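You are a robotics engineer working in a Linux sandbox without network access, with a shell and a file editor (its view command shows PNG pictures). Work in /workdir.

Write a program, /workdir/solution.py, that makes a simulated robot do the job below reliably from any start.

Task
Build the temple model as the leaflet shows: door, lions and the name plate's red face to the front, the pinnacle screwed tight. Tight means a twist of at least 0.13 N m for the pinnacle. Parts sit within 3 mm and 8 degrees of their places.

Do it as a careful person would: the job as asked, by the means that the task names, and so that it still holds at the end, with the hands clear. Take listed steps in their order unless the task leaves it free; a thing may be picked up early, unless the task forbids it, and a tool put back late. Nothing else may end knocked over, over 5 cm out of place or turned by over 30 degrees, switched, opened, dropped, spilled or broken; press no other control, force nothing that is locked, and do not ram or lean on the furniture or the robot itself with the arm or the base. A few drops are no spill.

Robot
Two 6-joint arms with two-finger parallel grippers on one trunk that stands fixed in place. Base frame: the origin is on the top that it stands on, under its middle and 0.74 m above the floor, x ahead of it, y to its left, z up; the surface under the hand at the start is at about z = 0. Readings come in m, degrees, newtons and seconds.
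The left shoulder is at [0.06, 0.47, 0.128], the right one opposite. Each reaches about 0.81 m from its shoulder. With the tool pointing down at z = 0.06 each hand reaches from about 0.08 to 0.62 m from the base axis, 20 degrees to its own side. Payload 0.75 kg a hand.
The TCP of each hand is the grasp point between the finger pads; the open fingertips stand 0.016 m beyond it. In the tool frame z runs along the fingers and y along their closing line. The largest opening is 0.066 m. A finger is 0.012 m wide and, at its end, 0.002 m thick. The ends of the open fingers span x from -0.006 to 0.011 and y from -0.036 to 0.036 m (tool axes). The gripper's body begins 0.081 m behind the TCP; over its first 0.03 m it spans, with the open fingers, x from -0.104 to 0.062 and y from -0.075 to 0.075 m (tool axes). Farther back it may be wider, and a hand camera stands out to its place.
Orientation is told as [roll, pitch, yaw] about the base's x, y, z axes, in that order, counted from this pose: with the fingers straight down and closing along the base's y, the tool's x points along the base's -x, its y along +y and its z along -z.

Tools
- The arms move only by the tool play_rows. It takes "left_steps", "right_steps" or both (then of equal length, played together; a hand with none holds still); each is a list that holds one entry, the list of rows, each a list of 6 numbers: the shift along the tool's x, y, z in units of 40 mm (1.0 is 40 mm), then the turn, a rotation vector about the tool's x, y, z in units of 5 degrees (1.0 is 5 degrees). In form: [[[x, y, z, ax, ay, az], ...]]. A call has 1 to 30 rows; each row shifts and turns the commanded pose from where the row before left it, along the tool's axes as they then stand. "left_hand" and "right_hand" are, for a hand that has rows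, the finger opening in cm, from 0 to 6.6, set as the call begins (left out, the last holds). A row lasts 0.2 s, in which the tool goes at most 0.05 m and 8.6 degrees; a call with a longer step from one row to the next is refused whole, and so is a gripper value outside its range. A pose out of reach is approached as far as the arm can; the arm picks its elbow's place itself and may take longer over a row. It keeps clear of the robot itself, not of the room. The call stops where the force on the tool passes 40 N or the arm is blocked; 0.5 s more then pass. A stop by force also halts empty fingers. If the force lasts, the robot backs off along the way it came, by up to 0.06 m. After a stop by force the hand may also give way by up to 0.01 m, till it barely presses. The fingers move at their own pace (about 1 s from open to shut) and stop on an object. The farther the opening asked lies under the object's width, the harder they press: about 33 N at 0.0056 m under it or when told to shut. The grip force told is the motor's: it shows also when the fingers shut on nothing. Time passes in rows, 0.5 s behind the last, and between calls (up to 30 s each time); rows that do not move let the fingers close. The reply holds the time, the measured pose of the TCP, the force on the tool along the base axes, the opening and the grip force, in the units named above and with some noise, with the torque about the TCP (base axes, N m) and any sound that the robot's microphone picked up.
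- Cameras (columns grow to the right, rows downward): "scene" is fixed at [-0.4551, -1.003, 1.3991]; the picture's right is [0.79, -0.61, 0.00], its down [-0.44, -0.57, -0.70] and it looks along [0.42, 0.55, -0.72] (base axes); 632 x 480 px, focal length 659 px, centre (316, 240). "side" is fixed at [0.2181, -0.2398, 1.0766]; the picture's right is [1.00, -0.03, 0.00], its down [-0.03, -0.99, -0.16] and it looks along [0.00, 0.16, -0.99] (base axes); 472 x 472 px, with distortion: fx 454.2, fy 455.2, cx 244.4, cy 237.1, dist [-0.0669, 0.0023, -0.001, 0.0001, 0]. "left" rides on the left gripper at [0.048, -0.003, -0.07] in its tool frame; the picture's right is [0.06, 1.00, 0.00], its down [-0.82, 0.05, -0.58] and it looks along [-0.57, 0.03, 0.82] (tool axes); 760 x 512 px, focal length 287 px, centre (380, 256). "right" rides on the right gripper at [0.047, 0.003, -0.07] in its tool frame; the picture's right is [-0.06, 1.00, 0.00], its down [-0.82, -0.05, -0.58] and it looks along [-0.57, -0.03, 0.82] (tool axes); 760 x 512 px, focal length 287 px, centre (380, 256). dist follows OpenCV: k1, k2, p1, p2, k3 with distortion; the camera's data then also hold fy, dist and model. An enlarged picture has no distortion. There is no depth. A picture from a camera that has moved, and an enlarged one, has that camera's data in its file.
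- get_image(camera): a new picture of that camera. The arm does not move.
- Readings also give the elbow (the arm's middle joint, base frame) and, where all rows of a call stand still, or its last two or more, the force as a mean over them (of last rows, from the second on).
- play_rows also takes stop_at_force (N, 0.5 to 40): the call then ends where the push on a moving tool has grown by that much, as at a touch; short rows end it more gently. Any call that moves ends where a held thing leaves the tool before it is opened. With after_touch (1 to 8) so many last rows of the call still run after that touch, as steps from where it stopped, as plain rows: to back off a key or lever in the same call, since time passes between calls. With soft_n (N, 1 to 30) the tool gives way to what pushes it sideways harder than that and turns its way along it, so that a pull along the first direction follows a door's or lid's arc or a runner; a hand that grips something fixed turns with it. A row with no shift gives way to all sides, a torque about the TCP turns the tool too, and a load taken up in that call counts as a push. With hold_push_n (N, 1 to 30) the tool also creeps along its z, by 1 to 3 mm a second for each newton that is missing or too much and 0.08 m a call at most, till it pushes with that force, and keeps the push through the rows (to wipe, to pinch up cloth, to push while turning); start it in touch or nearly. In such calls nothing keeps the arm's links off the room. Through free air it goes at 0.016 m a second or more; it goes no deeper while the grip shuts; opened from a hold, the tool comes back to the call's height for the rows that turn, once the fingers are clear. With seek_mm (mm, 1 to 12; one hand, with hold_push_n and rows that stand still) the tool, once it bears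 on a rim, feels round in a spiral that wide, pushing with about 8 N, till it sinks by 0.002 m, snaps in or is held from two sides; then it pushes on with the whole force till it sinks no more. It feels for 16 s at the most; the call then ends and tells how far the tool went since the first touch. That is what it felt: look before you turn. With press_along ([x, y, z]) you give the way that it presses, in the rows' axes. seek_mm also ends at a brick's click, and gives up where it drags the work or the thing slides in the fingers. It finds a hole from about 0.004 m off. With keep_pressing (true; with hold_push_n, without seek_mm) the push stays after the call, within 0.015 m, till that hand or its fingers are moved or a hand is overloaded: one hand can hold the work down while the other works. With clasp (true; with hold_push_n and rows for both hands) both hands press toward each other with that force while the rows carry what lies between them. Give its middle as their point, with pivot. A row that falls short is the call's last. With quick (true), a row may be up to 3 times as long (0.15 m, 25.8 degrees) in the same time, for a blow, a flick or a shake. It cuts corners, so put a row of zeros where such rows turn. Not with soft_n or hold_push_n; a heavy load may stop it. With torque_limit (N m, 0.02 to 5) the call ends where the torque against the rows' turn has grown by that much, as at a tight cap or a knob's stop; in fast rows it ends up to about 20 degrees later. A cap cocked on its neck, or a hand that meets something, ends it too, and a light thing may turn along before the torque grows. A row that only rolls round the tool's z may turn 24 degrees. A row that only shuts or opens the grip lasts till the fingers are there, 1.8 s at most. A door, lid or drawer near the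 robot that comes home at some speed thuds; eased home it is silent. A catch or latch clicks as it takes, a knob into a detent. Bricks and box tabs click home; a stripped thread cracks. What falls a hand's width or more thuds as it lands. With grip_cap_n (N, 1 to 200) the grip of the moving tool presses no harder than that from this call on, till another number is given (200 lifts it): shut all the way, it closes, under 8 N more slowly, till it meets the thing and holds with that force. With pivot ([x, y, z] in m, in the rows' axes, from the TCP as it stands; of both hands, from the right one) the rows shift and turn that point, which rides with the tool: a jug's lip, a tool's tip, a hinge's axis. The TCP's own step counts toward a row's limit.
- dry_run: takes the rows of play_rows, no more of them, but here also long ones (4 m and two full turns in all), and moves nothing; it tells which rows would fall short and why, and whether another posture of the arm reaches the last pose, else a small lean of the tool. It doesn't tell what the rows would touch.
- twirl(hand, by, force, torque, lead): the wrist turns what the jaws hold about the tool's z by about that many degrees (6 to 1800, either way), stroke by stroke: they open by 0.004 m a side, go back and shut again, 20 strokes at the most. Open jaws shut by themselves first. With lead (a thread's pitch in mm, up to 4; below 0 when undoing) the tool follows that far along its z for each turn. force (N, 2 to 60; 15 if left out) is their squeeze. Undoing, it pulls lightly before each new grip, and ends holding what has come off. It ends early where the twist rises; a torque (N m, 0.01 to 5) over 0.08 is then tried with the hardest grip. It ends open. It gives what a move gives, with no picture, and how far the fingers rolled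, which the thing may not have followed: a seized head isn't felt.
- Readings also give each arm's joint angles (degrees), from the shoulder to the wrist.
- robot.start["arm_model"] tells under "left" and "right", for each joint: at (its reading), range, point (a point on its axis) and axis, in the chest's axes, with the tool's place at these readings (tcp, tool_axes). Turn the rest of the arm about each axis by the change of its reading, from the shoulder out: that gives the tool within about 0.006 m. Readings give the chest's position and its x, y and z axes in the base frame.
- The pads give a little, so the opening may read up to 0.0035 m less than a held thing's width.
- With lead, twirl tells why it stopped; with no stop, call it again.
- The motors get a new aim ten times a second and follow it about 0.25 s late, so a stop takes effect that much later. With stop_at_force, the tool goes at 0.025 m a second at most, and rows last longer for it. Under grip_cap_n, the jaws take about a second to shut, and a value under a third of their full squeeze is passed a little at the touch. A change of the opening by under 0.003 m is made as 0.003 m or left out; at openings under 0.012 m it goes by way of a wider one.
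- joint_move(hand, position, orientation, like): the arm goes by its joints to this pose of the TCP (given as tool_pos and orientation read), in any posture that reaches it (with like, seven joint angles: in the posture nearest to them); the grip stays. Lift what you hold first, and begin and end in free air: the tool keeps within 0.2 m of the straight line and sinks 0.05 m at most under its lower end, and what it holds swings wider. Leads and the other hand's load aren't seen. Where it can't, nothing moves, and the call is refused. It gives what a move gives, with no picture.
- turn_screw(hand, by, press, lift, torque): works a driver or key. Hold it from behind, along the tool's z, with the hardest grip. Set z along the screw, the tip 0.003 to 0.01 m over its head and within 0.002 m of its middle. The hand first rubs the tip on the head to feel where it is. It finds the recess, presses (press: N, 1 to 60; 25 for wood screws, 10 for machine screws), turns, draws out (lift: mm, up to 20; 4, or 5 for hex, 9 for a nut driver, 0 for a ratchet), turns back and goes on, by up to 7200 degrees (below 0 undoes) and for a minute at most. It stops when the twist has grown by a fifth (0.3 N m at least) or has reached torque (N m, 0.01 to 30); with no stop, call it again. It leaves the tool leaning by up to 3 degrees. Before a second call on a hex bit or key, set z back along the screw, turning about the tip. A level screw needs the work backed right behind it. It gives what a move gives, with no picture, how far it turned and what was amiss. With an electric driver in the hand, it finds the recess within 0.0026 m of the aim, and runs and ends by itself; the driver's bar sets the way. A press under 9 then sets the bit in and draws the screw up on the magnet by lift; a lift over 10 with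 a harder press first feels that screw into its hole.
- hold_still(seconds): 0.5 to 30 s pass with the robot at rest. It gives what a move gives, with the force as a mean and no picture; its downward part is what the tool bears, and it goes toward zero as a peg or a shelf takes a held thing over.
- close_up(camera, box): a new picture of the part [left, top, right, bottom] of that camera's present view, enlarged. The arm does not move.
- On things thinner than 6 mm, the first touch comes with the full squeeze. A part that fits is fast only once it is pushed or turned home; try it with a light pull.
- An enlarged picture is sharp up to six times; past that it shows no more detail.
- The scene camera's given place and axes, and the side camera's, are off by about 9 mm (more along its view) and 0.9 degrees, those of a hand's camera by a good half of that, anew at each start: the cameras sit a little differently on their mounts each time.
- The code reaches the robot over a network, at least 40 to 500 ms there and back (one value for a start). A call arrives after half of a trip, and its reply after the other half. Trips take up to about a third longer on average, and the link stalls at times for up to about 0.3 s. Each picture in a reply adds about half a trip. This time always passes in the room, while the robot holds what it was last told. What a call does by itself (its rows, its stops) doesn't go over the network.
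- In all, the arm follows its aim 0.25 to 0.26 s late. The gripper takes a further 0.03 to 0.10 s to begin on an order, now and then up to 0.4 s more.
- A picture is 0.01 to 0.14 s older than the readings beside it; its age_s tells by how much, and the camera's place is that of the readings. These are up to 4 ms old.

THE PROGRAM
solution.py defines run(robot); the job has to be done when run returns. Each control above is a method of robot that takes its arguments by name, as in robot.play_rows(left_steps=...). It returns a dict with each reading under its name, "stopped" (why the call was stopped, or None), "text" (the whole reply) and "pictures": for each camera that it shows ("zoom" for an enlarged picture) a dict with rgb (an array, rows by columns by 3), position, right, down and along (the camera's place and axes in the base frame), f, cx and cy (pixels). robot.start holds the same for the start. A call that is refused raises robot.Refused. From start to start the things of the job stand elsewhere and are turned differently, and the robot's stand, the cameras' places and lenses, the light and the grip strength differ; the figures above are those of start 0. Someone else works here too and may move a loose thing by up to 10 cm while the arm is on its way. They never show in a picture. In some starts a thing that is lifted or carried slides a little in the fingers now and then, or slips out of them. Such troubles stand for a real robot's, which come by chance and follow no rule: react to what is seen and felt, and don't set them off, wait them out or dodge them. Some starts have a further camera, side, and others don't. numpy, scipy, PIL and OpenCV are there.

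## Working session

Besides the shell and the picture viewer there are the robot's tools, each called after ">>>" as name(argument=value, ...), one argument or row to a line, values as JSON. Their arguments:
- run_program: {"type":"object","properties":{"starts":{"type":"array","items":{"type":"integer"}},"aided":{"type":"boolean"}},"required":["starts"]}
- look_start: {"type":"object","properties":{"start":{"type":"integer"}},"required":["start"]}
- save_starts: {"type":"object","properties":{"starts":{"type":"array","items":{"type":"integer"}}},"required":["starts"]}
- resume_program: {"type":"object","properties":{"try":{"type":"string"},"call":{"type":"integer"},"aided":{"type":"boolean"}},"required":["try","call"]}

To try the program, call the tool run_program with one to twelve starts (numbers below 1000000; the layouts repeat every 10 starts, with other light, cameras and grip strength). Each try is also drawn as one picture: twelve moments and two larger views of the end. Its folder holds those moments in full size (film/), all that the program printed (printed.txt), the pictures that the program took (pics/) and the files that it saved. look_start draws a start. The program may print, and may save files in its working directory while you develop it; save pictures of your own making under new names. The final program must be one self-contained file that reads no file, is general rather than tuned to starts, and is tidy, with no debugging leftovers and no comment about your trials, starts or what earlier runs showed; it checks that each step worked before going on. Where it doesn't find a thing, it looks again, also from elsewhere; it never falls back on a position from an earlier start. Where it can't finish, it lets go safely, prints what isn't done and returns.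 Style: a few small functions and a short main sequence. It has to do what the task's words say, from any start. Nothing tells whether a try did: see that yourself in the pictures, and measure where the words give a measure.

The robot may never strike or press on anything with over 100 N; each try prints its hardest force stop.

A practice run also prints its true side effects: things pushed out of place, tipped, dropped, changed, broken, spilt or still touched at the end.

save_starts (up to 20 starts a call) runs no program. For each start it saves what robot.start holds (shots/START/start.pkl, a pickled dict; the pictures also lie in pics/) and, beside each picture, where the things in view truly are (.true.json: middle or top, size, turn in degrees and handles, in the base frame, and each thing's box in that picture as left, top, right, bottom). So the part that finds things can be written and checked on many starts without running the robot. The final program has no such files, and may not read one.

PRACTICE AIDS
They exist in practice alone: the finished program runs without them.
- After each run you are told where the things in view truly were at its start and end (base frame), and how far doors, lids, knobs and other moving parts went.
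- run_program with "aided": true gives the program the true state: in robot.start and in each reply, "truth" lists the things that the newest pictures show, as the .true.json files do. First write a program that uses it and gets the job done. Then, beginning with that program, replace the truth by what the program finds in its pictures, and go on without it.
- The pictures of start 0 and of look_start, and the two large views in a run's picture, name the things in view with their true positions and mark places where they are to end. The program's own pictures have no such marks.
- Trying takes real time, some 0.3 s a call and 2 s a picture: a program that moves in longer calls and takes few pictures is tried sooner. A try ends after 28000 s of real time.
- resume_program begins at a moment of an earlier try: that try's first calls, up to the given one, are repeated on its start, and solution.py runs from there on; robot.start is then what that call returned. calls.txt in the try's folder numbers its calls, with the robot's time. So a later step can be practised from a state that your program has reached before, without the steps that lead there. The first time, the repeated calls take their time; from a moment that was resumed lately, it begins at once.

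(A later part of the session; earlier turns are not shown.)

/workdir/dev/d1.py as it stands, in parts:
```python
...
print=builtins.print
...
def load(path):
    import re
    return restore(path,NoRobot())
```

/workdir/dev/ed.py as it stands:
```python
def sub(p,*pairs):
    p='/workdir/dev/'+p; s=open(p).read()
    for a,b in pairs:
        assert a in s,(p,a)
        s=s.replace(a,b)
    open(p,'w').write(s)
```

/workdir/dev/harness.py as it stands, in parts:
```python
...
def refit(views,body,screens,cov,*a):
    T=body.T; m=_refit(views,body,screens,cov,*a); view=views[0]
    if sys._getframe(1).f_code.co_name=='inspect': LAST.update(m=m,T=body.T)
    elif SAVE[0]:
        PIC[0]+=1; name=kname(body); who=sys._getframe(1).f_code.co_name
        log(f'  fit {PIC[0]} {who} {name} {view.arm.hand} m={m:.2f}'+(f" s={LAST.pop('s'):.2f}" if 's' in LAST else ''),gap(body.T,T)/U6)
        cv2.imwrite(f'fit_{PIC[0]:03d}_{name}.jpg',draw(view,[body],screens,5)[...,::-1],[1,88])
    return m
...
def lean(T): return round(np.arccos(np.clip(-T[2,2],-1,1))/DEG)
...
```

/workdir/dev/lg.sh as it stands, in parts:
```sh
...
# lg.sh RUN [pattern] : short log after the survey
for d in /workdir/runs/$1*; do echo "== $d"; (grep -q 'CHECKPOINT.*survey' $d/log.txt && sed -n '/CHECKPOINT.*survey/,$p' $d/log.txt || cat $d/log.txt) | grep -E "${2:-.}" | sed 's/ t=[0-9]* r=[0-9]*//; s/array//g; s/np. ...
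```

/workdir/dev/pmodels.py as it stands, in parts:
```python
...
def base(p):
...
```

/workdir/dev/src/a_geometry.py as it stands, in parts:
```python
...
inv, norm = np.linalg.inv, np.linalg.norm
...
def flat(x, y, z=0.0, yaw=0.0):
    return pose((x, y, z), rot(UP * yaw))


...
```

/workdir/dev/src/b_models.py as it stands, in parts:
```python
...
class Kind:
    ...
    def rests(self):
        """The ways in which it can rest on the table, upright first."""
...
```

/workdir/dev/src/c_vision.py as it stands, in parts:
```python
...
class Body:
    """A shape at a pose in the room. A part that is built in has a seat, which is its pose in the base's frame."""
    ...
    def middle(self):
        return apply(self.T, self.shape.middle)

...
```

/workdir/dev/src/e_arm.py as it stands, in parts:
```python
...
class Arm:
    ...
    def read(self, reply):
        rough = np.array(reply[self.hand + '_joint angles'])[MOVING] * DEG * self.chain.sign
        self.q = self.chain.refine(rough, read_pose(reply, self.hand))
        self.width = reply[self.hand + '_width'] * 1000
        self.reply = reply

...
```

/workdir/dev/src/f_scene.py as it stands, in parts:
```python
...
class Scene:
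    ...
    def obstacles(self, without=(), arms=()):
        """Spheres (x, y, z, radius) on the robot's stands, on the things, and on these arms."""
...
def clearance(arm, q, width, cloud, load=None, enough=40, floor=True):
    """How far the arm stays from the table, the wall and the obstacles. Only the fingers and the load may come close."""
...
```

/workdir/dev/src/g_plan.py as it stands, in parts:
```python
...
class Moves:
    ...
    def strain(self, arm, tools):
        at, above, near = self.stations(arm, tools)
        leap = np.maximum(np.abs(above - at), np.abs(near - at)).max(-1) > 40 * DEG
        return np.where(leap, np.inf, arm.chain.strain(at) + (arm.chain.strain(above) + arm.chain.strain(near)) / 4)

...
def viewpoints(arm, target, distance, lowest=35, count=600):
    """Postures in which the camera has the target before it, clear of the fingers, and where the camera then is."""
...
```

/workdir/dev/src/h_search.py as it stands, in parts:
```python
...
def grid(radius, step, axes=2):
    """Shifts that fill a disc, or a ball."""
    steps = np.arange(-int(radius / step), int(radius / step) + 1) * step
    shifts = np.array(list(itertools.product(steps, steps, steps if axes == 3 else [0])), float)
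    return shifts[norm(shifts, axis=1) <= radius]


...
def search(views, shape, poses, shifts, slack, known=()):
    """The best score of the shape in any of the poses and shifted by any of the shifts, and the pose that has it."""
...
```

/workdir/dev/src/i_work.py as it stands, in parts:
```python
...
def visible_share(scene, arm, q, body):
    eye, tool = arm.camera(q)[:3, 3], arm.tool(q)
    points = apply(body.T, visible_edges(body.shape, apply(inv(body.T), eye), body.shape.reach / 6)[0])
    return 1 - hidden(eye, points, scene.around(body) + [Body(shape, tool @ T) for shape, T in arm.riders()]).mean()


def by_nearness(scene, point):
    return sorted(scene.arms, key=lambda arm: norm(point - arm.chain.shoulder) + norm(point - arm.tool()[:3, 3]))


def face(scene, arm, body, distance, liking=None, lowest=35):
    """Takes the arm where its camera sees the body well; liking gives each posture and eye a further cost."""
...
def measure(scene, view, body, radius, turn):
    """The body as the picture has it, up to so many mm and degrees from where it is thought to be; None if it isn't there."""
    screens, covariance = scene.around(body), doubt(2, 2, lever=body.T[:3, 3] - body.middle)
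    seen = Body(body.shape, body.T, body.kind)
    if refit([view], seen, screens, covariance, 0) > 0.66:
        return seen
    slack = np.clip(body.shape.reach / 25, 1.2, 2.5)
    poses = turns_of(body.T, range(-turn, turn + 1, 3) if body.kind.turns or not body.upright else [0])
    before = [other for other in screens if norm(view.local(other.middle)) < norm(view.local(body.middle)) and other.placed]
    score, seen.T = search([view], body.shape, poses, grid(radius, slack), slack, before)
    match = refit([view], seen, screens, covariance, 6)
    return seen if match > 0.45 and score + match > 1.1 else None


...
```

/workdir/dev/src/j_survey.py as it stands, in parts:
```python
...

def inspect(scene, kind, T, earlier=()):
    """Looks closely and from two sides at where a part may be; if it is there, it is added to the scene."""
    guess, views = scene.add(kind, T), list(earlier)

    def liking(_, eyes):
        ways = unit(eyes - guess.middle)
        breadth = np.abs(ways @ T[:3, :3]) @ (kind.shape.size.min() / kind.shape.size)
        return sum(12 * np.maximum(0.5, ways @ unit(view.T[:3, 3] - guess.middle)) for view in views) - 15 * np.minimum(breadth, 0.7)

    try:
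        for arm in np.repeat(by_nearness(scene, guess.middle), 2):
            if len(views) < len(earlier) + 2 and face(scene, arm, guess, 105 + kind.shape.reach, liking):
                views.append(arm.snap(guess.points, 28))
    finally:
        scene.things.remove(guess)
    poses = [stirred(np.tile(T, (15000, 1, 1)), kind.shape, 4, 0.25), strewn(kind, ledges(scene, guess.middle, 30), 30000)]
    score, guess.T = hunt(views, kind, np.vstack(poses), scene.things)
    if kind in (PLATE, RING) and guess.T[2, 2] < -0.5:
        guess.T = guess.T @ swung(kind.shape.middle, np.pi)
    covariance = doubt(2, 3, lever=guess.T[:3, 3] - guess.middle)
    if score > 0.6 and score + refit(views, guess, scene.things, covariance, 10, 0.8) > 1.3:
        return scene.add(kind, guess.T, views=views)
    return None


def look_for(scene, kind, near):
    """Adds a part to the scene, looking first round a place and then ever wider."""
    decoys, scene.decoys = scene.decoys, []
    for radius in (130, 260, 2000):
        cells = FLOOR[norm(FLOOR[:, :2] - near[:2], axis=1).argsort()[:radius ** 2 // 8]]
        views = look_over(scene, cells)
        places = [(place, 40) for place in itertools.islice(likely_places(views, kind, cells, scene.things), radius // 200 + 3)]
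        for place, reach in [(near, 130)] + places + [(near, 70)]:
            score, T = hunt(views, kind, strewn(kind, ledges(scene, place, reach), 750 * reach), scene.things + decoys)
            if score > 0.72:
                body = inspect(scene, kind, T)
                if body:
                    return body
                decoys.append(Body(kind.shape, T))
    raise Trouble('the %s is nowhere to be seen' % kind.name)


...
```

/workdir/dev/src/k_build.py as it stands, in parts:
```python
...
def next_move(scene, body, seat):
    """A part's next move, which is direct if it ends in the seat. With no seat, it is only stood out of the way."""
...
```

```bash
cd /workdir/dev; cat d1.py; cat lib.py; cat ed.py; cat res.py; cat src/g_plan.py; ls ../runs/035_start147/ck_*
```

```text
import sys,os
os.makedirs('/tmp/w',exist_ok=True); os.chdir('/tmp/w'); sys.path.insert(0,'/workdir/dev')
exec(open('/workdir/dev/lib.py').read()); exec(open('/workdir/dev/harness.py').read())
print=builtins.print
class NoRobot: pass
def load(path):
    import re
    return restore(path,NoRobot())
# dev helpers: loads all the source parts into this namespace
import glob as _g, os, pickle, sys, time, json
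for _f in sorted(_g.glob('/workdir/dev/src/*.py')):
    exec(compile(open(_f).read(), _f, 'exec'))
from mont import mont
np.set_printoptions(precision=2,suppress=True,linewidth=170)
def draw(view,bodies,screens=(),spacing=3,col=(0,255,0),scale=1):
    im=np.ascontiguousarray(view.rgb.astype(np.uint8))
    if scale!=1: im=cv2.resize(im,None,fx=scale,fy=scale,interpolation=cv2.INTER_CUBIC if scale>1 else cv2.INTER_AREA)
    for b in bodies:
        _,px,_=outline(view,b,[o for o in list(bodies)+list(screens) if o is not b],spacing/scale)
        for u,v in (px+0.5)*scale-0.5: im[int(round(v)):int(round(v))+2,int(round(u))]=col
    return im
def sub(p,*pairs):
    p='/workdir/dev/'+p; s=open(p).read()
    for a,b in pairs:
        assert a in s,(p,a)
        s=s.replace(a,b)
    open(p,'w').write(s)
import sys
# res.py RUN_DIR CALL [FILE]: writes a dev solution that goes on from a checkpoint
d,call=sys.argv[1:3]; f=sys.argv[3] if len(sys.argv)>3 else 'main_dev.py'
open('/workdir/solution.py','w').write(open('/workdir/dev/'+f).read()+f"def run(robot): dev_run(robot,'/workdir/runs/{d}/ck_{call}.pkl')\n")


# ---------------------------------------------------------------- planning

SIGHT = rot([0, -12 * DEG, 0])
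Move = collections.namedtuple('Move', 'arm rock grasp width goal direct')
LEANS = np.array([5, 10, 17, 25, 35, 44, 52, 60, 70, 90, 107])


def grasps_of(kind):
    """Tool poses in the part's frame, and the part's width at each."""
    rows = []
    for point, angles, width in kind.grips:
        for angle, lean in itertools.product(angles, np.r_[0, LEANS, -LEANS] * DEG):
            R = rot(UP * angle * DEG) @ DOWN @ rot([0, lean, 0])
            rows.append((pose(point + UP * 2.5 * abs(np.sin(2 * lean)) - R @ PADS, R), width))
    return rows


def backed(T, distance):
    return T @ pose((0, 0, -distance))


def standoff(kind):
    """How far the hand backs off from a grasp to be clear of the part."""
    return kind.shape.size[2] - kind.grips[0][0][2] + 28


def held_solid(kind, T):
    return Solid(apply(T, kind.hull.points))


class Moves:
    """The cost of holding a part at each of some poses, for each arm and grasp; the room is consulted on demand."""

    def __init__(self, scene, body, grasps, poses, rise=25):
        self.scene, self.body, self.poses, self.rise = scene, body, np.array(poses), rise
        self.grasps, self.widths = map(np.array, zip(*grasps))
        lean = np.arccos(np.clip(-self.poses[:, 2, :3] @ self.grasps[:, :3, 2].T, -1, 1)) / DEG
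        p, g = np.nonzero(lean < 62)
        self.cost = np.full((2, *lean.shape), np.inf)
        self.cost[:, p, g] = [self.strain(arm, self.poses[p] @ self.grasps[g]) for arm in scene.arms]
        self.cost += (lean / 30) ** 2 + norm(self.grasps[:, :3] @ np.r_[PADS, 1] - body.kind.grips[0][0], axis=1) / 40
        self.known = np.isinf(self.cost)
        self.cloud = scene.obstacles([body])

    def stations(self, arm, tools):
        return [arm.solve(T) for T in (tools, lifted(tools, self.rise), backed(tools, standoff(self.body.kind)))]

    def strain(self, arm, tools):
        at, above, near = self.stations(arm, tools)
        leap = np.maximum(np.abs(above - at), np.abs(near - at)).max(-1) > 40 * DEG
        return np.where(leap, np.inf, arm.chain.strain(at) + (arm.chain.strain(above) + arm.chain.strain(near)) / 4)

    def confirm(self, a, p, g):
        """Adds the cost of coming near other things; True if that was known before."""
        if self.known[a, p, g]:
            return True
        arm, cloud, width, kind = self.scene.arms[a], self.cloud, self.widths[g], self.body.kind
        at, above, near = self.stations(arm, self.poses[p] @ self.grasps[g])
        tight = clearance(arm, at, width + 10, np.vstack([cloud, dots(self.poses[p], kind.shape)]))
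        around = min(clearance(arm, q, width + 12, cloud[cloud[:, 2] > self.poses[p][2, 3] + 8], floor=False) for q in (at, above, near))
        self.cost[a, p, g] += np.inf if min(tight, around) < 0.5 else max(0, 8 - around) / 4
        self.known[a, p, g] = True
        return False

    def best(self):
        """The arm, pose and grasp of least cost, or None."""
        while np.isfinite(self.cost.min()):
            index = np.unravel_index(self.cost.argmin(), self.cost.shape)
            if self.confirm(*index):
                return index
        return None


def free_spots(scene, body, around, radius):
    """Places on the table with room for the part and for the fingers."""
    grid = np.mgrid[-radius:radius + 1:30, -radius:radius + 1:30].reshape(2, -1).T + around[:2]
    grid = grid[(grid[:, 0] > 70) & (grid[:, 0] < 600) & (np.abs(grid[:, 1]) < 520)]
    cloud = scene.obstacles([body])[::3]
    cloud = cloud[cloud[:, 2] - cloud[:, 3] < 120]
    room = np.array([(norm(cloud[:, :2] - spot, axis=1) - cloud[:, 3]).min() for spot in grid])
    return grid[room > min(norm(body.shape.size[:2]) / 2 + 22, room.max() - 10)]


def table_poses(scene, body, rests):
    """Poses in which the part may be left on the table for a while."""
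    spots = free_spots(scene, body, np.array([280, np.clip(body.T[1, 3], -300, 100)]), 245)
    spots = spots[norm(spots - (body.T[:2, 3] + scene.base.T[:2, 3]) / 2, axis=1).argsort()][:120:min(4, len(spots) // 30 + 1)]
    return [flat(*spot, 0, turn * DEG) @ T for spot in spots for T in rests for turn in range(0, body.kind.period(T), 30)]


def spare_grasps(scene, body):
    """A few grasps for which there is room: from any side, and on flat faces also with the very fingertips."""
    rows, clear = [], []
    for point, angles, width in body.kind.spare:
        for angle, lean, shallow in itertools.product(angles, range(0, 360, 15), {0, (width / 2 - 2) * (angles is not ROUND)}):
            R = rot(UP * angle * DEG) @ DOWN @ rot([0, lean * DEG, 0])
            rows.append((backed(pose(point - R @ PADS, R), shallow), width))
    here = Moves(scene, body, rows, [body.T])
    for _, _, g in itertools.islice(iter(here.best, None), 16):
        clear.append(rows[g])
        here.cost[..., norm(here.grasps[:, :3, :3] - rows[g][0][:3, :3], axis=(1, 2)) < 0.1] = np.inf
    return clear


def plan_move(scene, body, goals, seated, spare):
    """The next move: to a goal, or to a stopover from which a goal is in reach. The fingers may rock the plate as they shut."""
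    angles = np.array([0, 7, -7, 14, -14] if body.kind is PLATE else [0])
    rocks, grasps = [swung(21 * UP, angle * DEG) for angle in angles], grasps_of(body.kind) + spare
    here = Moves(scene, body, grasps, body.T @ rocks)
    via = Moves(scene, body, grasps, table_poses(scene, body, body.kind.rests[:1 if seated else 5]))
    there = Moves(scene, body, grasps, goals, body.kind.goes_in + 22 if seated else 25)
    here.cost += np.abs(angles)[:, None] / 5
    there.cost[..., len(grasps) - len(spare):] += np.inf if seated else 1
    while True:
        last = there.cost.min(1)
        onward = via.cost + last[:, None]
        detour = via.cost + onward.min((0, 2))[:, None] + 4
        total = here.cost.min(1) + np.minimum(last, detour.min(1))
        a, g = b, h = np.unravel_index(total.argmin(), total.shape)
        if np.isinf(total[a, g]):
            return None
        legs = [(here, a, here.cost[a, :, g].argmin(), g)]
        if detour[a, :, g].min() < last[a, g]:
            spot = detour[a, :, g].argmin()
            b, h = np.unravel_index(onward[:, spot].argmin(), total.shape)
            legs += [(via, a, spot, g), (via, b, spot, h)]
        legs.append((there, b, there.cost[b, :, h].argmin(), h))
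        if all(moves.confirm(*index) for moves, *index in legs):
            moves, _, goal, _ = legs[1]
            return Move(scene.arms[a], rocks[legs[0][2]], *grasps[g], moves.poses[goal], seated and moves is there)


def plan_pinch(scene, body):
    """A move that takes the plate, which lies flat, by its long edges and near one end; best with the arm farther from the base."""
    grasps = []
    for side, end, angle, lean in itertools.product((1, -1), (26, -26), (0, 180), np.arange(-32, 33, 8) * DEG):
        R = np.array([[0, 0, side], [side, 0, 0], [0, 1, 0]]) @ rot(UP * angle * DEG) @ DOWN @ rot([0, lean, 0])
        grasps.append((pose((side * (0.7 + 7 * abs(np.sin(lean))), end, 15) - R @ (PADS + 5 * UP), R), 30))
    here = Moves(scene, body, grasps, [body.T])
    here.cost[int(scene.base.T[1, 3] < 0)] += 4
    best = here.best()
    return best and Move(scene.arms[best[0]], np.eye(4), *grasps[best[2]], None, False)


def plan_hand_over(scene, giver, seat):
    """A pose in the air at which each hand leans toward its own side, and the move that takes the plate from there."""
    a, taker, held, plate = scene.arms.index(giver), scene.other(giver), inv(giver.load.T), Body(PLATE.shape, seat, PLATE)
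    poses = [flat(x, y, z, turn * DEG) @ swung(0 * UP, tilt * DEG) for x, y, z, turn, tilt
             in itertools.product((200, 270, 340), (-110, 0, 110), (150, 200), range(0, 360, 30), (45, -45))]
    poses = [T for T in poses if (T @ held)[1, 2] * np.sign(giver.chain.shoulder[1]) < -0.4]
    grasps = [(T, width) for T, width in grasps_of(PLATE) if -np.sign(held[1, 3]) * T[1, 3] > 15]
    there, offered = Moves(scene, plate, grasps, [seat], 30), Moves(scene, plate, [(held, 30)], poses)
    taken = Moves(scene, plate, grasps, poses)
    while True:
        total = offered.cost[a] + taken.cost[1 - a] + there.cost[1 - a]
        p, g = np.unravel_index(total.argmin(), total.shape)
        if np.isinf(total[p, g]):
            raise Trouble("the name plate can't be handed over")
        if there.confirm(1 - a, 0, g) and offered.confirm(a, p, 0) and taken.confirm(1 - a, p, g):
            if clearance(taker, taker.solve(poses[p] @ grasps[g][0]), 17, arm_spheres(giver, giver.solve(poses[p] @ held))) > 6:
                return poses[p], Move(taker, np.eye(4), *grasps[g], seat, True)
            taken.cost[:, p, g] = np.inf


def hoisted(arm, q, height, pull, ahead):
    """The posture with the tool at least this high and this far ahead, drawn toward the shoulder as far as that takes."""
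    T = arm.tool(q)
    inward = unit((arm.chain.shoulder - T[:3, 3]) * (1, 1, 0))
    T = pose(np.maximum(0, (ahead - T[0, 3], 0, height - T[2, 3]))) @ T
    options = arm.solve(np.array([pose(inward * d) @ T for d in range(pull, pull + 200, 15)]))
    easy = (arm.chain.strain(options) < 2.5) & (np.abs(options - q).max(1) < 90 * DEG)
    return options[easy.argmax()] if easy.any() else q - (0, (height - arm.tool(q)[2, 3] > 0) * 12 * DEG, 0, 0, 0, 0)


def plan_route(scene, arm, goal):
    """Postures that lead to the goal over and around all things, or None."""
    cloud, load = scene.obstacles(arms=[scene.other(arm)]), arm.load and held_solid(arm.load.kind, arm.load.T)
    ends = [(arm.tool(q)[:3, 3], clearance(arm, q, arm.width, cloud, load)) for q in (arm.q, goal)]

    def is_free(q, berth):
        at = arm.tool(q)[:3, 3]
        need = min(berth, *[room - 3 + 0.15 * norm(at - end) for end, room in ends])
        return clearance(arm, q, arm.width, cloud, load, need) >= need

    hangs = 16 if load is None else max(16, load.points[:, 2].max())
    detours = sorted(itertools.product(range(60, 341, 40), (0, 70, 140), (0, 130)), key=sum)
    for berth, (height, pull, ahead) in itertools.product((25, 8), detours):
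        path = [arm.q, *[hoisted(arm, q, height + hangs, pull, ahead) for q in (arm.q, goal)], goal]
        trial = [q for a, b in zip(path, path[1:]) for q in np.linspace(a, b, int(norm((b - a) * (5, 5, 4, 2, 2, 1)) * 5) + 2)[1:]]
        if all(is_free(trial[k], berth) for k in spread(len(trial)).argsort()[::-1]):
            return path[1:]
    return None


def viewpoints(arm, target, distance, lowest=35, count=600):
    """Postures in which the camera has the target before it, clear of the fingers, and where the camera then is."""
    angles = RANDOM.uniform((-180, 90 + lowest, -180), (180, 178, 180), (count, 3))
    R = Rotation.from_euler('ZYZ', angles, degrees=True).as_matrix()
    eyes = target - R[:, :, 2] * RANDOM.uniform(distance, 1.4 * distance, (count, 1))
    T = np.tile(np.eye(4), (count, 1, 1))
    T[:, :3, :3] = R @ SIGHT.T
    T[:, :3, 3] = eyes - T[:, :3, :3] @ arm.eye[:3, 3]
    q = arm.solve(T)
    usable = (arm.chain.strain(q) < 3) & (T[:, 2, 2] < -0.3)
    return q[usable], eyes[usable]
../runs/035_start147/ck_104.pkl
../runs/035_start147/ck_1267.pkl
../runs/035_start147/ck_133.pkl
../runs/035_start147/ck_168.pkl
../runs/035_start147/ck_208.pkl
../runs/035_start147/ck_234.pkl
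../runs/035_start147/ck_263.pkl
../runs/035_start147/ck_3071.pkl
../runs/035_start147/ck_317.pkl
../runs/035_start147/ck_3236.pkl
../runs/035_start147/ck_352.pkl
../runs/035_start147/ck_386.pkl
../runs/035_start147/ck_418.pkl
../runs/035_start147/ck_452.pkl
../runs/035_start147/ck_487.pkl
../runs/035_start147/ck_522.pkl
../runs/035_start147/ck_555.pkl
../runs/035_start147/ck_669.pkl
```

```bash
cd /workdir/dev; export OMP_NUM_THREADS=1 OPENBLAS_NUM_THREADS=1; cat > t7.py <<'E'
exec(open('/workdir/dev/d1.py').read())
S=load('/workdir/runs/035_start147/ck_555.pkl')
pin=next(b for b in S.things if b.kind is PINNACLE); S.things.remove(pin)
print(BASE.shape.size,S.base.T[:3,3],[ (b.kind.name,b.T[:3,3].round()) for b in S.things if not b.placed])
print([np.arccos(T[2,2])/DEG for T in PINNACLE.rests])
for xy in [(470,-64),(480,-50),(470,-100),(500,-50),(450,-50),(530,-50)]:
  for yaw in (0,90,180,270):
    T=flat(*xy,0,yaw*DEG)@PINNACLE.rests[1]
    b=S.add(PINNACLE,T); out=[]
    if yaw==0:
      for arm in S.arms:
        for dist in (130,190,260):
            q,eyes=viewpoints(arm,b.middle,dist,35,2000)
            cost = arm.chain.strain(q) / 2 + norm((q - arm.q) * (1.5, 1.5, 1.5, 1, 1, 0.7), axis=1)
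            cloud=S.obstacles(); o=cost.argsort()
            c=np.array([clearance(arm,p,arm.width,cloud) for p in q[o][:400]]); v=np.array([visible_share(S,arm,p,b) if k>20 else 0 for p,k in zip(q[o],c)])
            out.append((arm.hand[0],dist,len(q),int(((c>35)&(v>.35))[:150].sum()),int(((c>35)&(v>.35)).sum()),int(((c>20)&(v>.35)).sum())))
      print(xy,out)
    t=time.time()
    try: m=next_move(S,b,STEPS[-1][1]); print('   ',yaw,m.arm.hand,lean(b.T@m.grasp),round(time.time()-t)); S.things.remove(b)
    except Trouble as e: print('   ',yaw,e)
E
python t7.py
```

```text
[233.  216.   64.2] [331.87 -52.13  -0.02] [('base', array([332., -52.,  -0.])), ('leaflet', array([ 617., -132.,    0.])), ('slotted block', array([529., 174.,   0.]))]
[np.float64(0.0), np.float64(107.30807022111897)]
(470, -64) [('l', 130, 310, 0, 0, 0), ('l', 190, 332, 20, 32, 73), ('l', 260, 311, 89, 123, 150), ('r', 130, 847, 0, 0, 0), ('r', 190, 763, 2, 30, 61), ('r', 260, 599, 31, 149, 185)]
    0 the pinnacle can't be taken where it seems to be
    90 the pinnacle can't be taken where it seems to be
    180 the pinnacle can't be taken where it seems to be
    270 the pinnacle can't be taken where it seems to be
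(480, -50) [('l', 130, 339, 0, 0, 1), ('l', 190, 359, 29, 46, 96), ('l', 260, 363, 120, 188, 220), ('r', 130, 743, 0, 0, 0), ('r', 190, 645, 1, 22, 50), ('r', 260, 555, 26, 130, 160)]
    0 the pinnacle can't be taken where it seems to be
    90 the pinnacle can't be taken where it seems to be
    180 the pinnacle can't be taken where it seems to be
    270 the pinnacle can't be taken where it seems to be
(470, -100) [('l', 130, 267, 0, 0, 0), ('l', 190, 295, 3, 3, 22), ('l', 260, 285, 66, 88, 114), ('r', 130, 978, 0, 1, 4), ('r', 190, 880, 3, 58, 92), ('r', 260, 684, 57, 189, 226)]
    0 the pinnacle can't be taken where it seems to be
    90 the pinnacle can't be taken where it seems to be
    180 the pinnacle can't be taken where it seems to be
    270 the pinnacle can't be taken where it seems to be
(500, -50) [('l', 130, 325, 0, 0, 4), ('l', 190, 315, 30, 40, 76), ('l', 260, 320, 120, 162, 188), ('r', 130, 642, 0, 0, 0), ('r', 190, 570, 3, 41, 70), ('r', 260, 463, 32, 163, 200)]
    0 the pinnacle can't be taken where it seems to be
    90 the pinnacle can't be taken where it seems to be
    180 the pinnacle can't be taken where it seems to be
    270 the pinnacle can't be taken where it seems to be
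(450, -50) [('l', 130, 438, 0, 0, 4), ('l', 190, 426, 39, 55, 105), ('l', 260, 410, 107, 165, 188), ('r', 130, 850, 0, 0, 0), ('r', 190, 747, 1, 5, 34), ('r', 260, 614, 11, 107, 132)]
    0 the pinnacle can't be taken where it seems to be
    90 the pinnacle can't be taken where it seems to be
    180 the pinnacle can't be taken where it seems to be
    270 the pinnacle can't be taken where it seems to be
(530, -50) [('l', 130, 250, 0, 0, 1), ('l', 190, 277, 5, 5, 12), ('l', 260, 287, 27, 37, 60), ('r', 130, 528, 0, 0, 0), ('r', 190, 493, 1, 9, 14), ('r', 260, 437, 13, 46, 72)]
    0 the pinnacle can't be taken where it seems to be
    90 the pinnacle can't be taken where it seems to be
    180 the pinnacle can't be taken where it seems to be
    270 the pinnacle can't be taken where it seems to be
```

```bash
cd /workdir/dev; grep -E "INSPECT" ../runs/035_start147/log.txt | sed 's/ t=[0-9]* r=[0-9]*//; s/truth.*//' | awk '{$2="";$3="";print}' | cut -c1-80 | head -70; grep -E " go " ../runs/035_start147/log.txt | python -c "
import sys,re,numpy as np
P=[(l.split()[0],np.array(re.search(r'\d \[(.*)\]',l)[1].split(),float)) for l in sys.stdin]
print(sorted([(round(np.linalg.norm(p[:2]-(660,-620))),n,p.tolist()) for n,p in P])[:6])"; grep -h -o "hand bell middle[^;]*" ../runs/0*/*.txt 2>/dev/null | sort | uniq -c | head
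```

```text
[133]   stair True m=0.48 [302.8 -52.5 37. ] 0 0
[168]   lion True m=0.61 [268. -12.5 36.5] -1 0
[208]   lion True m=0.50 [268. -91.1 37.5] 0 1
[234]   stupa True m=0.61 [267.2 31. 37. ] 0 0
[263]   stupa True m=0.59 [ 267.4 -135.8 36.4] 90 1
[317]   name plate True m=0.74 [231.6 -52.1 23.9] 0 1
[352]   ground storey True m=0.62 [368.6 -52.7 94.8] 0 0
[386]   large roof True m=0.79 [369.2 -52.7 109.9] 0 0
[418]   middle storey True m=0.73 [369.3 -52.6 153.5] 0 0
[452]   middle roof True m=0.53 [369.6 -52.6 158.9] 90 1
[487]   top storey True m=0.64 [369.2 -52.7 204.6] 90 0
[522]   small roof True m=0.82 [369.1 -52.4 206.8] 0 0
[555]   lotus ring True m=0.66 [369.4 -52.1 223.4] -120 0
[595]   pinnacle False m=0.00 [394.5 -34.6 188.2] 87 149
[637]   pinnacle False m=0.52 [313.4 -84.3 113.4] -88 117
[637]   pinnacle False m=0.00 [454. -90.8 22.3] -120 15
[643]   pinnacle True m=0.60 [387.1 -73.9 182.6] 67 107
[669]   name plate True m=0.71 [231.8 -52.5 22.9] 0 2
[700]   pinnacle False m=0.00 [432.6 -79.8 108.2] 126 104
[700]   pinnacle False m=0.00 [491. -73.6 9.6] 32 116
[825]   pinnacle False m=0.35 [393.6 -91.6 213.2] -132 141
[858]   pinnacle False m=0.29 [346.9 -84.1 181.3] -27 36
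[858]   pinnacle False m=0.00 [483.9 -94.3 11. ] 131 121
[864]   pinnacle False m=0.39 [365.1 -89.8 163.7] -108 125
[918]   pinnacle False m=0.00 [340.1 -79.7 210. ] 19 115
[1016]   pinnacle False m=0.00 [462.8 -36.7 13. ] -48 128
[1016]   pinnacle False m=0.00 [459.4 -47. 16.5] -11 74
[1145]   pinnacle False m=0.34 [ 361.8 -101.5 130.1] 176 44
[1151]   pinnacle False m=0.00 [ 666.2 -635.9 29. ] 145 137
[1181]   pinnacle False m=0.00 [479.9 -57.6 21.2] -21 53
[1181]   pinnacle False m=0.00 [467.5 -76.3 11.3] -51 122
[1242]   pinnacle True m=0.69 [356.2 -91.5 132.8] -146 108
[1267]   name plate True m=0.76 [238.7 -50. 22.2] 0 15
[1297]   pinnacle False m=0.00 [330.8 -27.8 132.9] 45 42
[1297]   pinnacle False m=0.00 [491.7 -55.2 23. ] -110 26
[1422]   pinnacle False m=0.28 [331.6 -43.8 211.2] 75 145
[1422]   pinnacle False m=0.00 [478.7 -53. 10.7] -113 95
[1453]   pinnacle False m=0.00 [472.7 -46.4 15.4] -169 138
[1573]   pinnacle False m=0.35 [381.7 -77.3 205.9] -158 100
[1579]   pinnacle False m=0.21 [ 688.3 -599.6 31. ] 120 141
[1618]   pinnacle False m=0.24 [321.8 -69.1 170.1] 159 108
[1618]   pinnacle False m=0.00 [509.2 -64.4 9.4] -80 103
[1624]   pinnacle False m=0.62 [348.8 -73.6 123. ] -45 62
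[1752]   pinnacle False m=0.00 [315. -74.2 111.5] 11 89
[1789]   pinnacle False m=0.47 [370.4 -78.2 184.1] -168 49
[1789]   pinnacle False m=0.00 [483.5 -30.1 18.1] 107 68
[1914]   pinnacle False m=0.30 [324.5 -31.6 159.1] -128 101
[1951]   pinnacle False m=0.27 [ 337.9 -106.1 120.7] 144 69
[1951]   pinnacle False m=0.00 [457.4 -85.9 14.4] -28 134
[2100]   pinnacle False m=0.43 [415.8 -65.6 118.8] 52 93
[2100]   pinnacle False m=0.00 [459.7 -62.4 9.6] 82 115
[2157]   pinnacle False m=0.44 [327.4 -55.5 117.6] -14 103
[2255]   pinnacle False m=0.00 [445.8 -56. 19.6] -145 165
[2261]   pinnacle False m=0.40 [366. -86.4 172.4] -55 127
[2323]   pinnacle False m=0.47 [342. -98.2 118.7] 7 131
[2422]   pinnacle False m=0.00 [483.3 -55.4 10.1] -9 99
[2547]   pinnacle False m=0.27 [362.5 -74. 213.1] 118 121
[2553]   pinnacle False m=0.00 [341.3 -67.1 204.8] 101 104
[2584]   pinnacle False m=0.00 [484.6 -34.6 10. ] 87 100
[2736]   pinnacle False m=0.00 [450.6 -70.1 39.7] 64 42
[2862]   pinnacle False m=0.26 [321.7 -42.3 165.7] 113 97
[2871]   pinnacle False m=0.24 [ 737.2 -655.2 20.5] -143 107
[2902]   pinnacle False m=0.00 [483.2 -40.6 13.9] 81 132
[3056]   pinnacle True m=0.67 [362.6 -65.8 180.8] -122 63
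[3107]   pinnacle False m=0.32 [333. -63.4 122.1] 151 56
[3107]   pinnacle False m=0.00 [481.8 -77.1 11. ] 133 94
[3113]   pinnacle False m=0.35 [371.4 -84.6 182.4] 67 50
[(28, '[2866', [633.0, -629.0, 107.0]), (29, '[1150', [662.0, -649.0, 91.0]), (42, '[1147', [648.0, -580.0, 73.0]), (44, '[1575', [617.0, -613.0, 102.0]), (64, '[1578', [628.0, -676.0, 95.0]), (96, '[2870', [622.0, -708.0, 79.0])]
```

View /workdir/runs/035_start147/film.png

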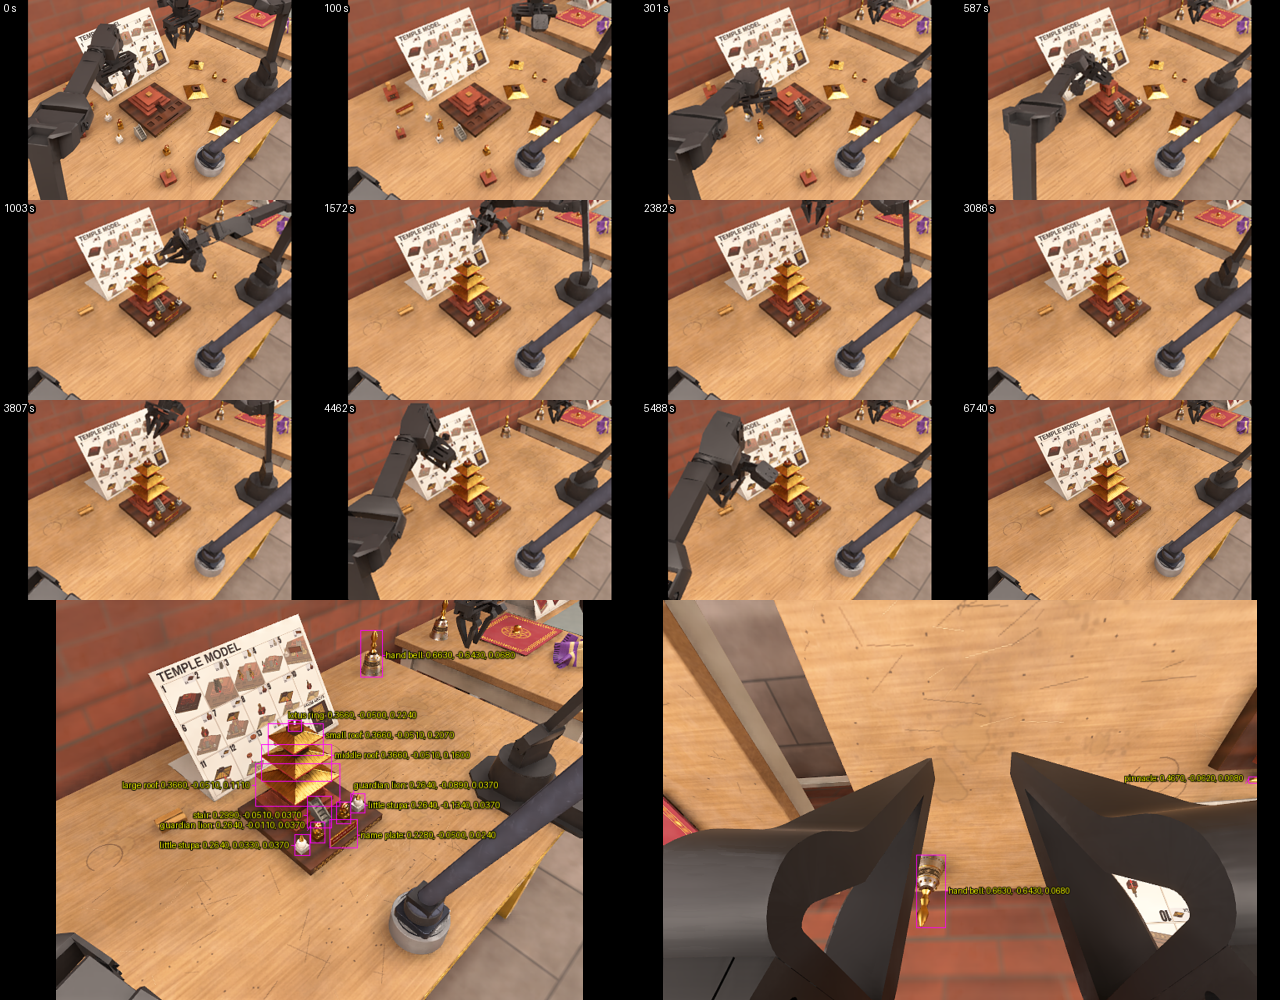

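```bash
cd /workdir/dev; cat > mine_insp.py <<'E'
import glob,re,numpy as np
T=[];F=[]
for f in sorted(glob.glob('/workdir/runs/0[23]*/log.txt')):
    L=open(f).read().split('\n')
    for i,l in enumerate(L):
        m=re.search(r'INSPECT (\d+) (.*?) (True|False) m=([\d.]+) \[(.*?)\] (\S+) (\S+) truth (.*)',l)
        if not m: continue
        h=[x for x in L[max(0,i-4):i] if 'hunt inspect' in x]
        if not h: continue
        s=re.search(r' (\d+) (-?[\d.]+) \[',h[-1]); p=np.array(m[5].split(),float); tr=eval(m[8])
        if not tr: continue
        d=min(np.linalg.norm(np.array(t[1])*1000-p) for t in tr)
        forced='FORCED' in L[i+1]+L[i+2]
        row=(round(float(s[2])+float(m[4]),2),float(s[2]),float(m[4]),m[2],m[3],f[14:-8],int(m[1]),p.round().tolist(),round(d),'forced'*forced)
        (T if d<13 else F).append(row)
print(len(T),len(F))
print('true, lowest'); [print(r) for r in sorted(T)[:32]]
print('false, highest'); [print(r) for r in sorted(F)[::-1][:14]]
E
python mine_insp.py
```

```text
265 75
true, lowest
(-0.4, -0.4, 0.0, 'lotus ring', 'False', '033_start139', 150, [361.0, -48.0, 223.0], 4, '')
(-0.4, -0.4, 0.0, 'name plate', 'False', '028_start65', 103, [380.0, 153.0, 1.0], 8, '')
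(-0.4, -0.4, 0.0, 'pinnacle', 'False', '035_start147', 240, [460.0, -62.0, 10.0], 7, '')
(0.59, 0.59, 0.0, 'pinnacle', 'False', '033_start120', 146, [298.0, -336.0, 14.0], 6, '')
(0.87, 0.62, 0.25, 'ground storey', 'False', '035_start141', 93, [119.0, -40.0, 47.0], 6, '')
(0.93, 0.73, 0.2, 'stair', 'False', '033_start139', 39, [215.0, 145.0, 30.0], 6, '')
(1.13, 0.63, 0.5, 'ground storey', 'False', '035_start149', 88, [417.0, 333.0, 41.0], 9, '')
(1.38, 0.89, 0.49, 'pinnacle', 'True', '028_start64', 286, [142.0, -225.0, 23.0], 2, '')
(1.38, 1.0, 0.38, 'stair', 'True', '027_start50', 44, [255.0, 86.0, 34.0], 13, '')
(1.43, 0.93, 0.5, 'lion', 'True', '035_start147', 68, [268.0, -91.0, 38.0], 5, 'forced')
(1.44, 0.93, 0.51, 'lion', 'True', '033_start125', 59, [258.0, -10.0, 36.0], 6, '')
(1.44, 0.96, 0.48, 'pinnacle', 'True', '028_start64', 240, [120.0, -136.0, 10.0], 2, '')
(1.45, 0.86, 0.59, 'lion', 'True', '035_start140', 58, [214.0, -10.0, 37.0], 2, 'forced')
(1.47, 0.9, 0.57, 'lion', 'True', '035_start150', 56, [214.0, -10.0, 37.0], 2, 'forced')
(1.51, 0.89, 0.62, 'lion', 'True', '035_start145', 50, [258.0, -10.0, 36.0], 7, 'forced')
(1.51, 0.9, 0.61, 'lion', 'True', '035_start147', 53, [268.0, -12.0, 36.0], 5, 'forced')
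(1.51, 0.99, 0.52, 'middle roof', 'True', '035_start140', 133, [316.0, -48.0, 160.0], 3, 'forced')
(1.52, 1.02, 0.5, 'lion', 'True', '028_start64', 50, [291.0, 11.0, 10.0], 1, '')
(1.54, 0.94, 0.6, 'lotus ring', 'True', '035_start149', 156, [360.0, -45.0, 224.0], 5, 'forced')
(1.54, 0.99, 0.55, 'stupa', 'True', '035_start140', 78, [214.0, 35.0, 37.0], 3, 'forced')
(1.54, 1.07, 0.47, 'stupa', 'True', '028_start64', 84, [112.0, -218.0, 11.0], 2, '')
(1.55, 0.93, 0.62, 'lion', 'True', '035_start142', 57, [261.0, -188.0, 36.0], 3, 'forced')
(1.56, 1.01, 0.55, 'stupa', 'True', '035_start143', 105, [260.0, -67.0, 36.0], 5, 'forced')
(1.56, 1.03, 0.53, 'stair', 'True', '035_start145', 42, [293.0, -48.0, 36.0], 6, 'forced')
(1.56, 1.05, 0.51, 'pinnacle', 'True', '033_start127', 190, [427.0, 101.0, 8.0], 5, '')
(1.57, 0.89, 0.68, 'lion', 'True', '035_start141', 59, [259.0, -190.0, 37.0], 5, 'forced')
(1.57, 1.07, 0.5, 'pinnacle', 'True', '028_start64', 302, [110.0, -296.0, 8.0], 3, '')
(1.58, 0.91, 0.67, 'lion', 'True', '035_start140', 68, [214.0, -87.0, 37.0], 3, 'forced')
(1.58, 0.92, 0.66, 'lion', 'True', '035_start141', 51, [260.0, -111.0, 36.0], 6, 'forced')
(1.58, 0.92, 0.66, 'lion', 'True', '035_start149', 59, [261.0, -88.0, 36.0], 4, 'forced')
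(1.58, 0.99, 0.59, 'stupa', 'True', '035_start145', 79, [259.0, -131.0, 36.0], 5, 'forced')
(1.58, 1.04, 0.54, 'stupa', 'True', '035_start150', 80, [214.0, 33.0, 37.0], 1, 'forced')
false, highest
(1.66, 1.17, 0.49, 'name plate', 'True', '025_start47', 83, [236.0, -66.0, 2.0], 25, '')
(1.5, 0.87, 0.63, 'ground storey', 'True', '028_start62', 121, [352.0, -153.0, 62.0], 40, '')
(1.47, 0.78, 0.69, 'pinnacle', 'True', '035_start147', 206, [356.0, -92.0, 133.0], 169, '')
(1.45, 0.86, 0.59, 'lotus ring', 'True', '033_start139', 153, [364.0, -23.0, 174.0], 57, '')
(1.35, 0.75, 0.6, 'pinnacle', 'True', '035_start147', 176, [387.0, -74.0, 183.0], 192, '')
(1.33, 0.66, 0.67, 'pinnacle', 'True', '035_start147', 262, [363.0, -66.0, 181.0], 202, '')
(1.31, 0.82, 0.49, 'lotus ring', 'True', '028_start65', 237, [443.0, -100.0, -12.0], 365, '')
(1.25, 0.85, 0.4, 'pinnacle', 'False', '035_start147', 244, [366.0, -86.0, 172.0], 194, '')
(1.22, 0.6, 0.62, 'pinnacle', 'False', '035_start147', 227, [349.0, -74.0, 123.0], 165, '')
(1.21, 0.78, 0.43, 'pinnacle', 'False', '035_start147', 239, [416.0, -66.0, 119.0], 122, '')
(1.19, 0.67, 0.52, 'pinnacle', 'False', '035_start147', 174, [313.0, -84.0, 113.0], 188, '')
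(1.16, 0.75, 0.41, 'middle storey', 'False', '033_start121', 119, [440.0, 205.0, 53.0], 32, '')
(1.15, 0.71, 0.44, 'pinnacle', 'False', '035_start147', 241, [327.0, -56.0, 118.0], 178, '')
(1.15, 0.68, 0.47, 'pinnacle', 'False', '035_start147', 230, [370.0, -78.0, 184.0], 202, '')
```

```bash
cd /workdir/dev; export OMP_NUM_THREADS=1 OPENBLAS_NUM_THREADS=1; cp -r src old/src_035; python - <<'E'
from ed import sub
sub('src/i_work.py',('''    seen = Body(body.shape, body.T, body.kind)
    if refit([view], seen, screens, covariance, 0) > 0.66:
        return seen
''','''    seen = Body(body.shape, body.T, body.kind)
    match = refit([view], seen, screens, covariance, 0)
    if match > 0.66:
        return seen
'''),('''    score, seen.T = search([view], body.shape, poses, grid(radius, slack), slack, before)
    match = refit([view], seen, screens, covariance, 6)
    return seen if match > 0.45 and score + match > 1.1 else None
''','''    score, T = search([view], body.shape, poses, grid(radius, slack), slack, before)
    rival = Body(body.shape, T, body.kind)
    rival_match = refit([view], rival, screens, covariance, 6)
    if rival_match > match + 0.08:
        seen, match = rival, rival_match
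    raised = body.placed and seen.middle[2] > body.middle[2] + 4
    return seen if match > 0.45 and score + match > 1.1 and not raised else None
'''))
sub('src/j_survey.py',('def inspect(scene, kind, T, earlier=()):','def inspect(scene, kind, T, earlier=(), distance=105):'),
('''        for arm in np.repeat(by_nearness(scene, guess.middle), 2):
            if len(views) < len(earlier) + 2 and face(scene, arm, guess, 105 + kind.shape.reach, liking):''',
'''        for farther, arm in itertools.product((0, 120), np.repeat(by_nearness(scene, guess.middle), 2)):
            if len(views) < len(earlier) + 2 and face(scene, arm, guess, distance + farther + kind.shape.reach, liking):'''),
('if score > 0.6 and score + refit(views, guess, scene.things, covariance, 10, 0.8) > 1.3:','if score > 0.8 and score + refit(views, guess, scene.things, covariance, 10, 0.8) > 1.35:'),
('''    """Adds a part to the scene, looking first round a place and then ever wider."""''','''    """Adds a part to the scene, looking first round a place and then ever wider; from what lies far off, the hand keeps its distance."""'''),
('body = inspect(scene, kind, T)\n','body = inspect(scene, kind, T, (), 105 if norm(T[:2, 3] - near[:2]) < 220 else 240)\n'))
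E
sed -n '/^class Body/,/^def /p' src/a_geometry.py src/b_models.py | head -50; cat main_dev.py
```

```text
import sys
sys.path.insert(0,'/workdir/dev')
exec(open('/workdir/dev/lib.py').read()); exec(open('/workdir/dev/harness.py').read())
run=dev_run
```

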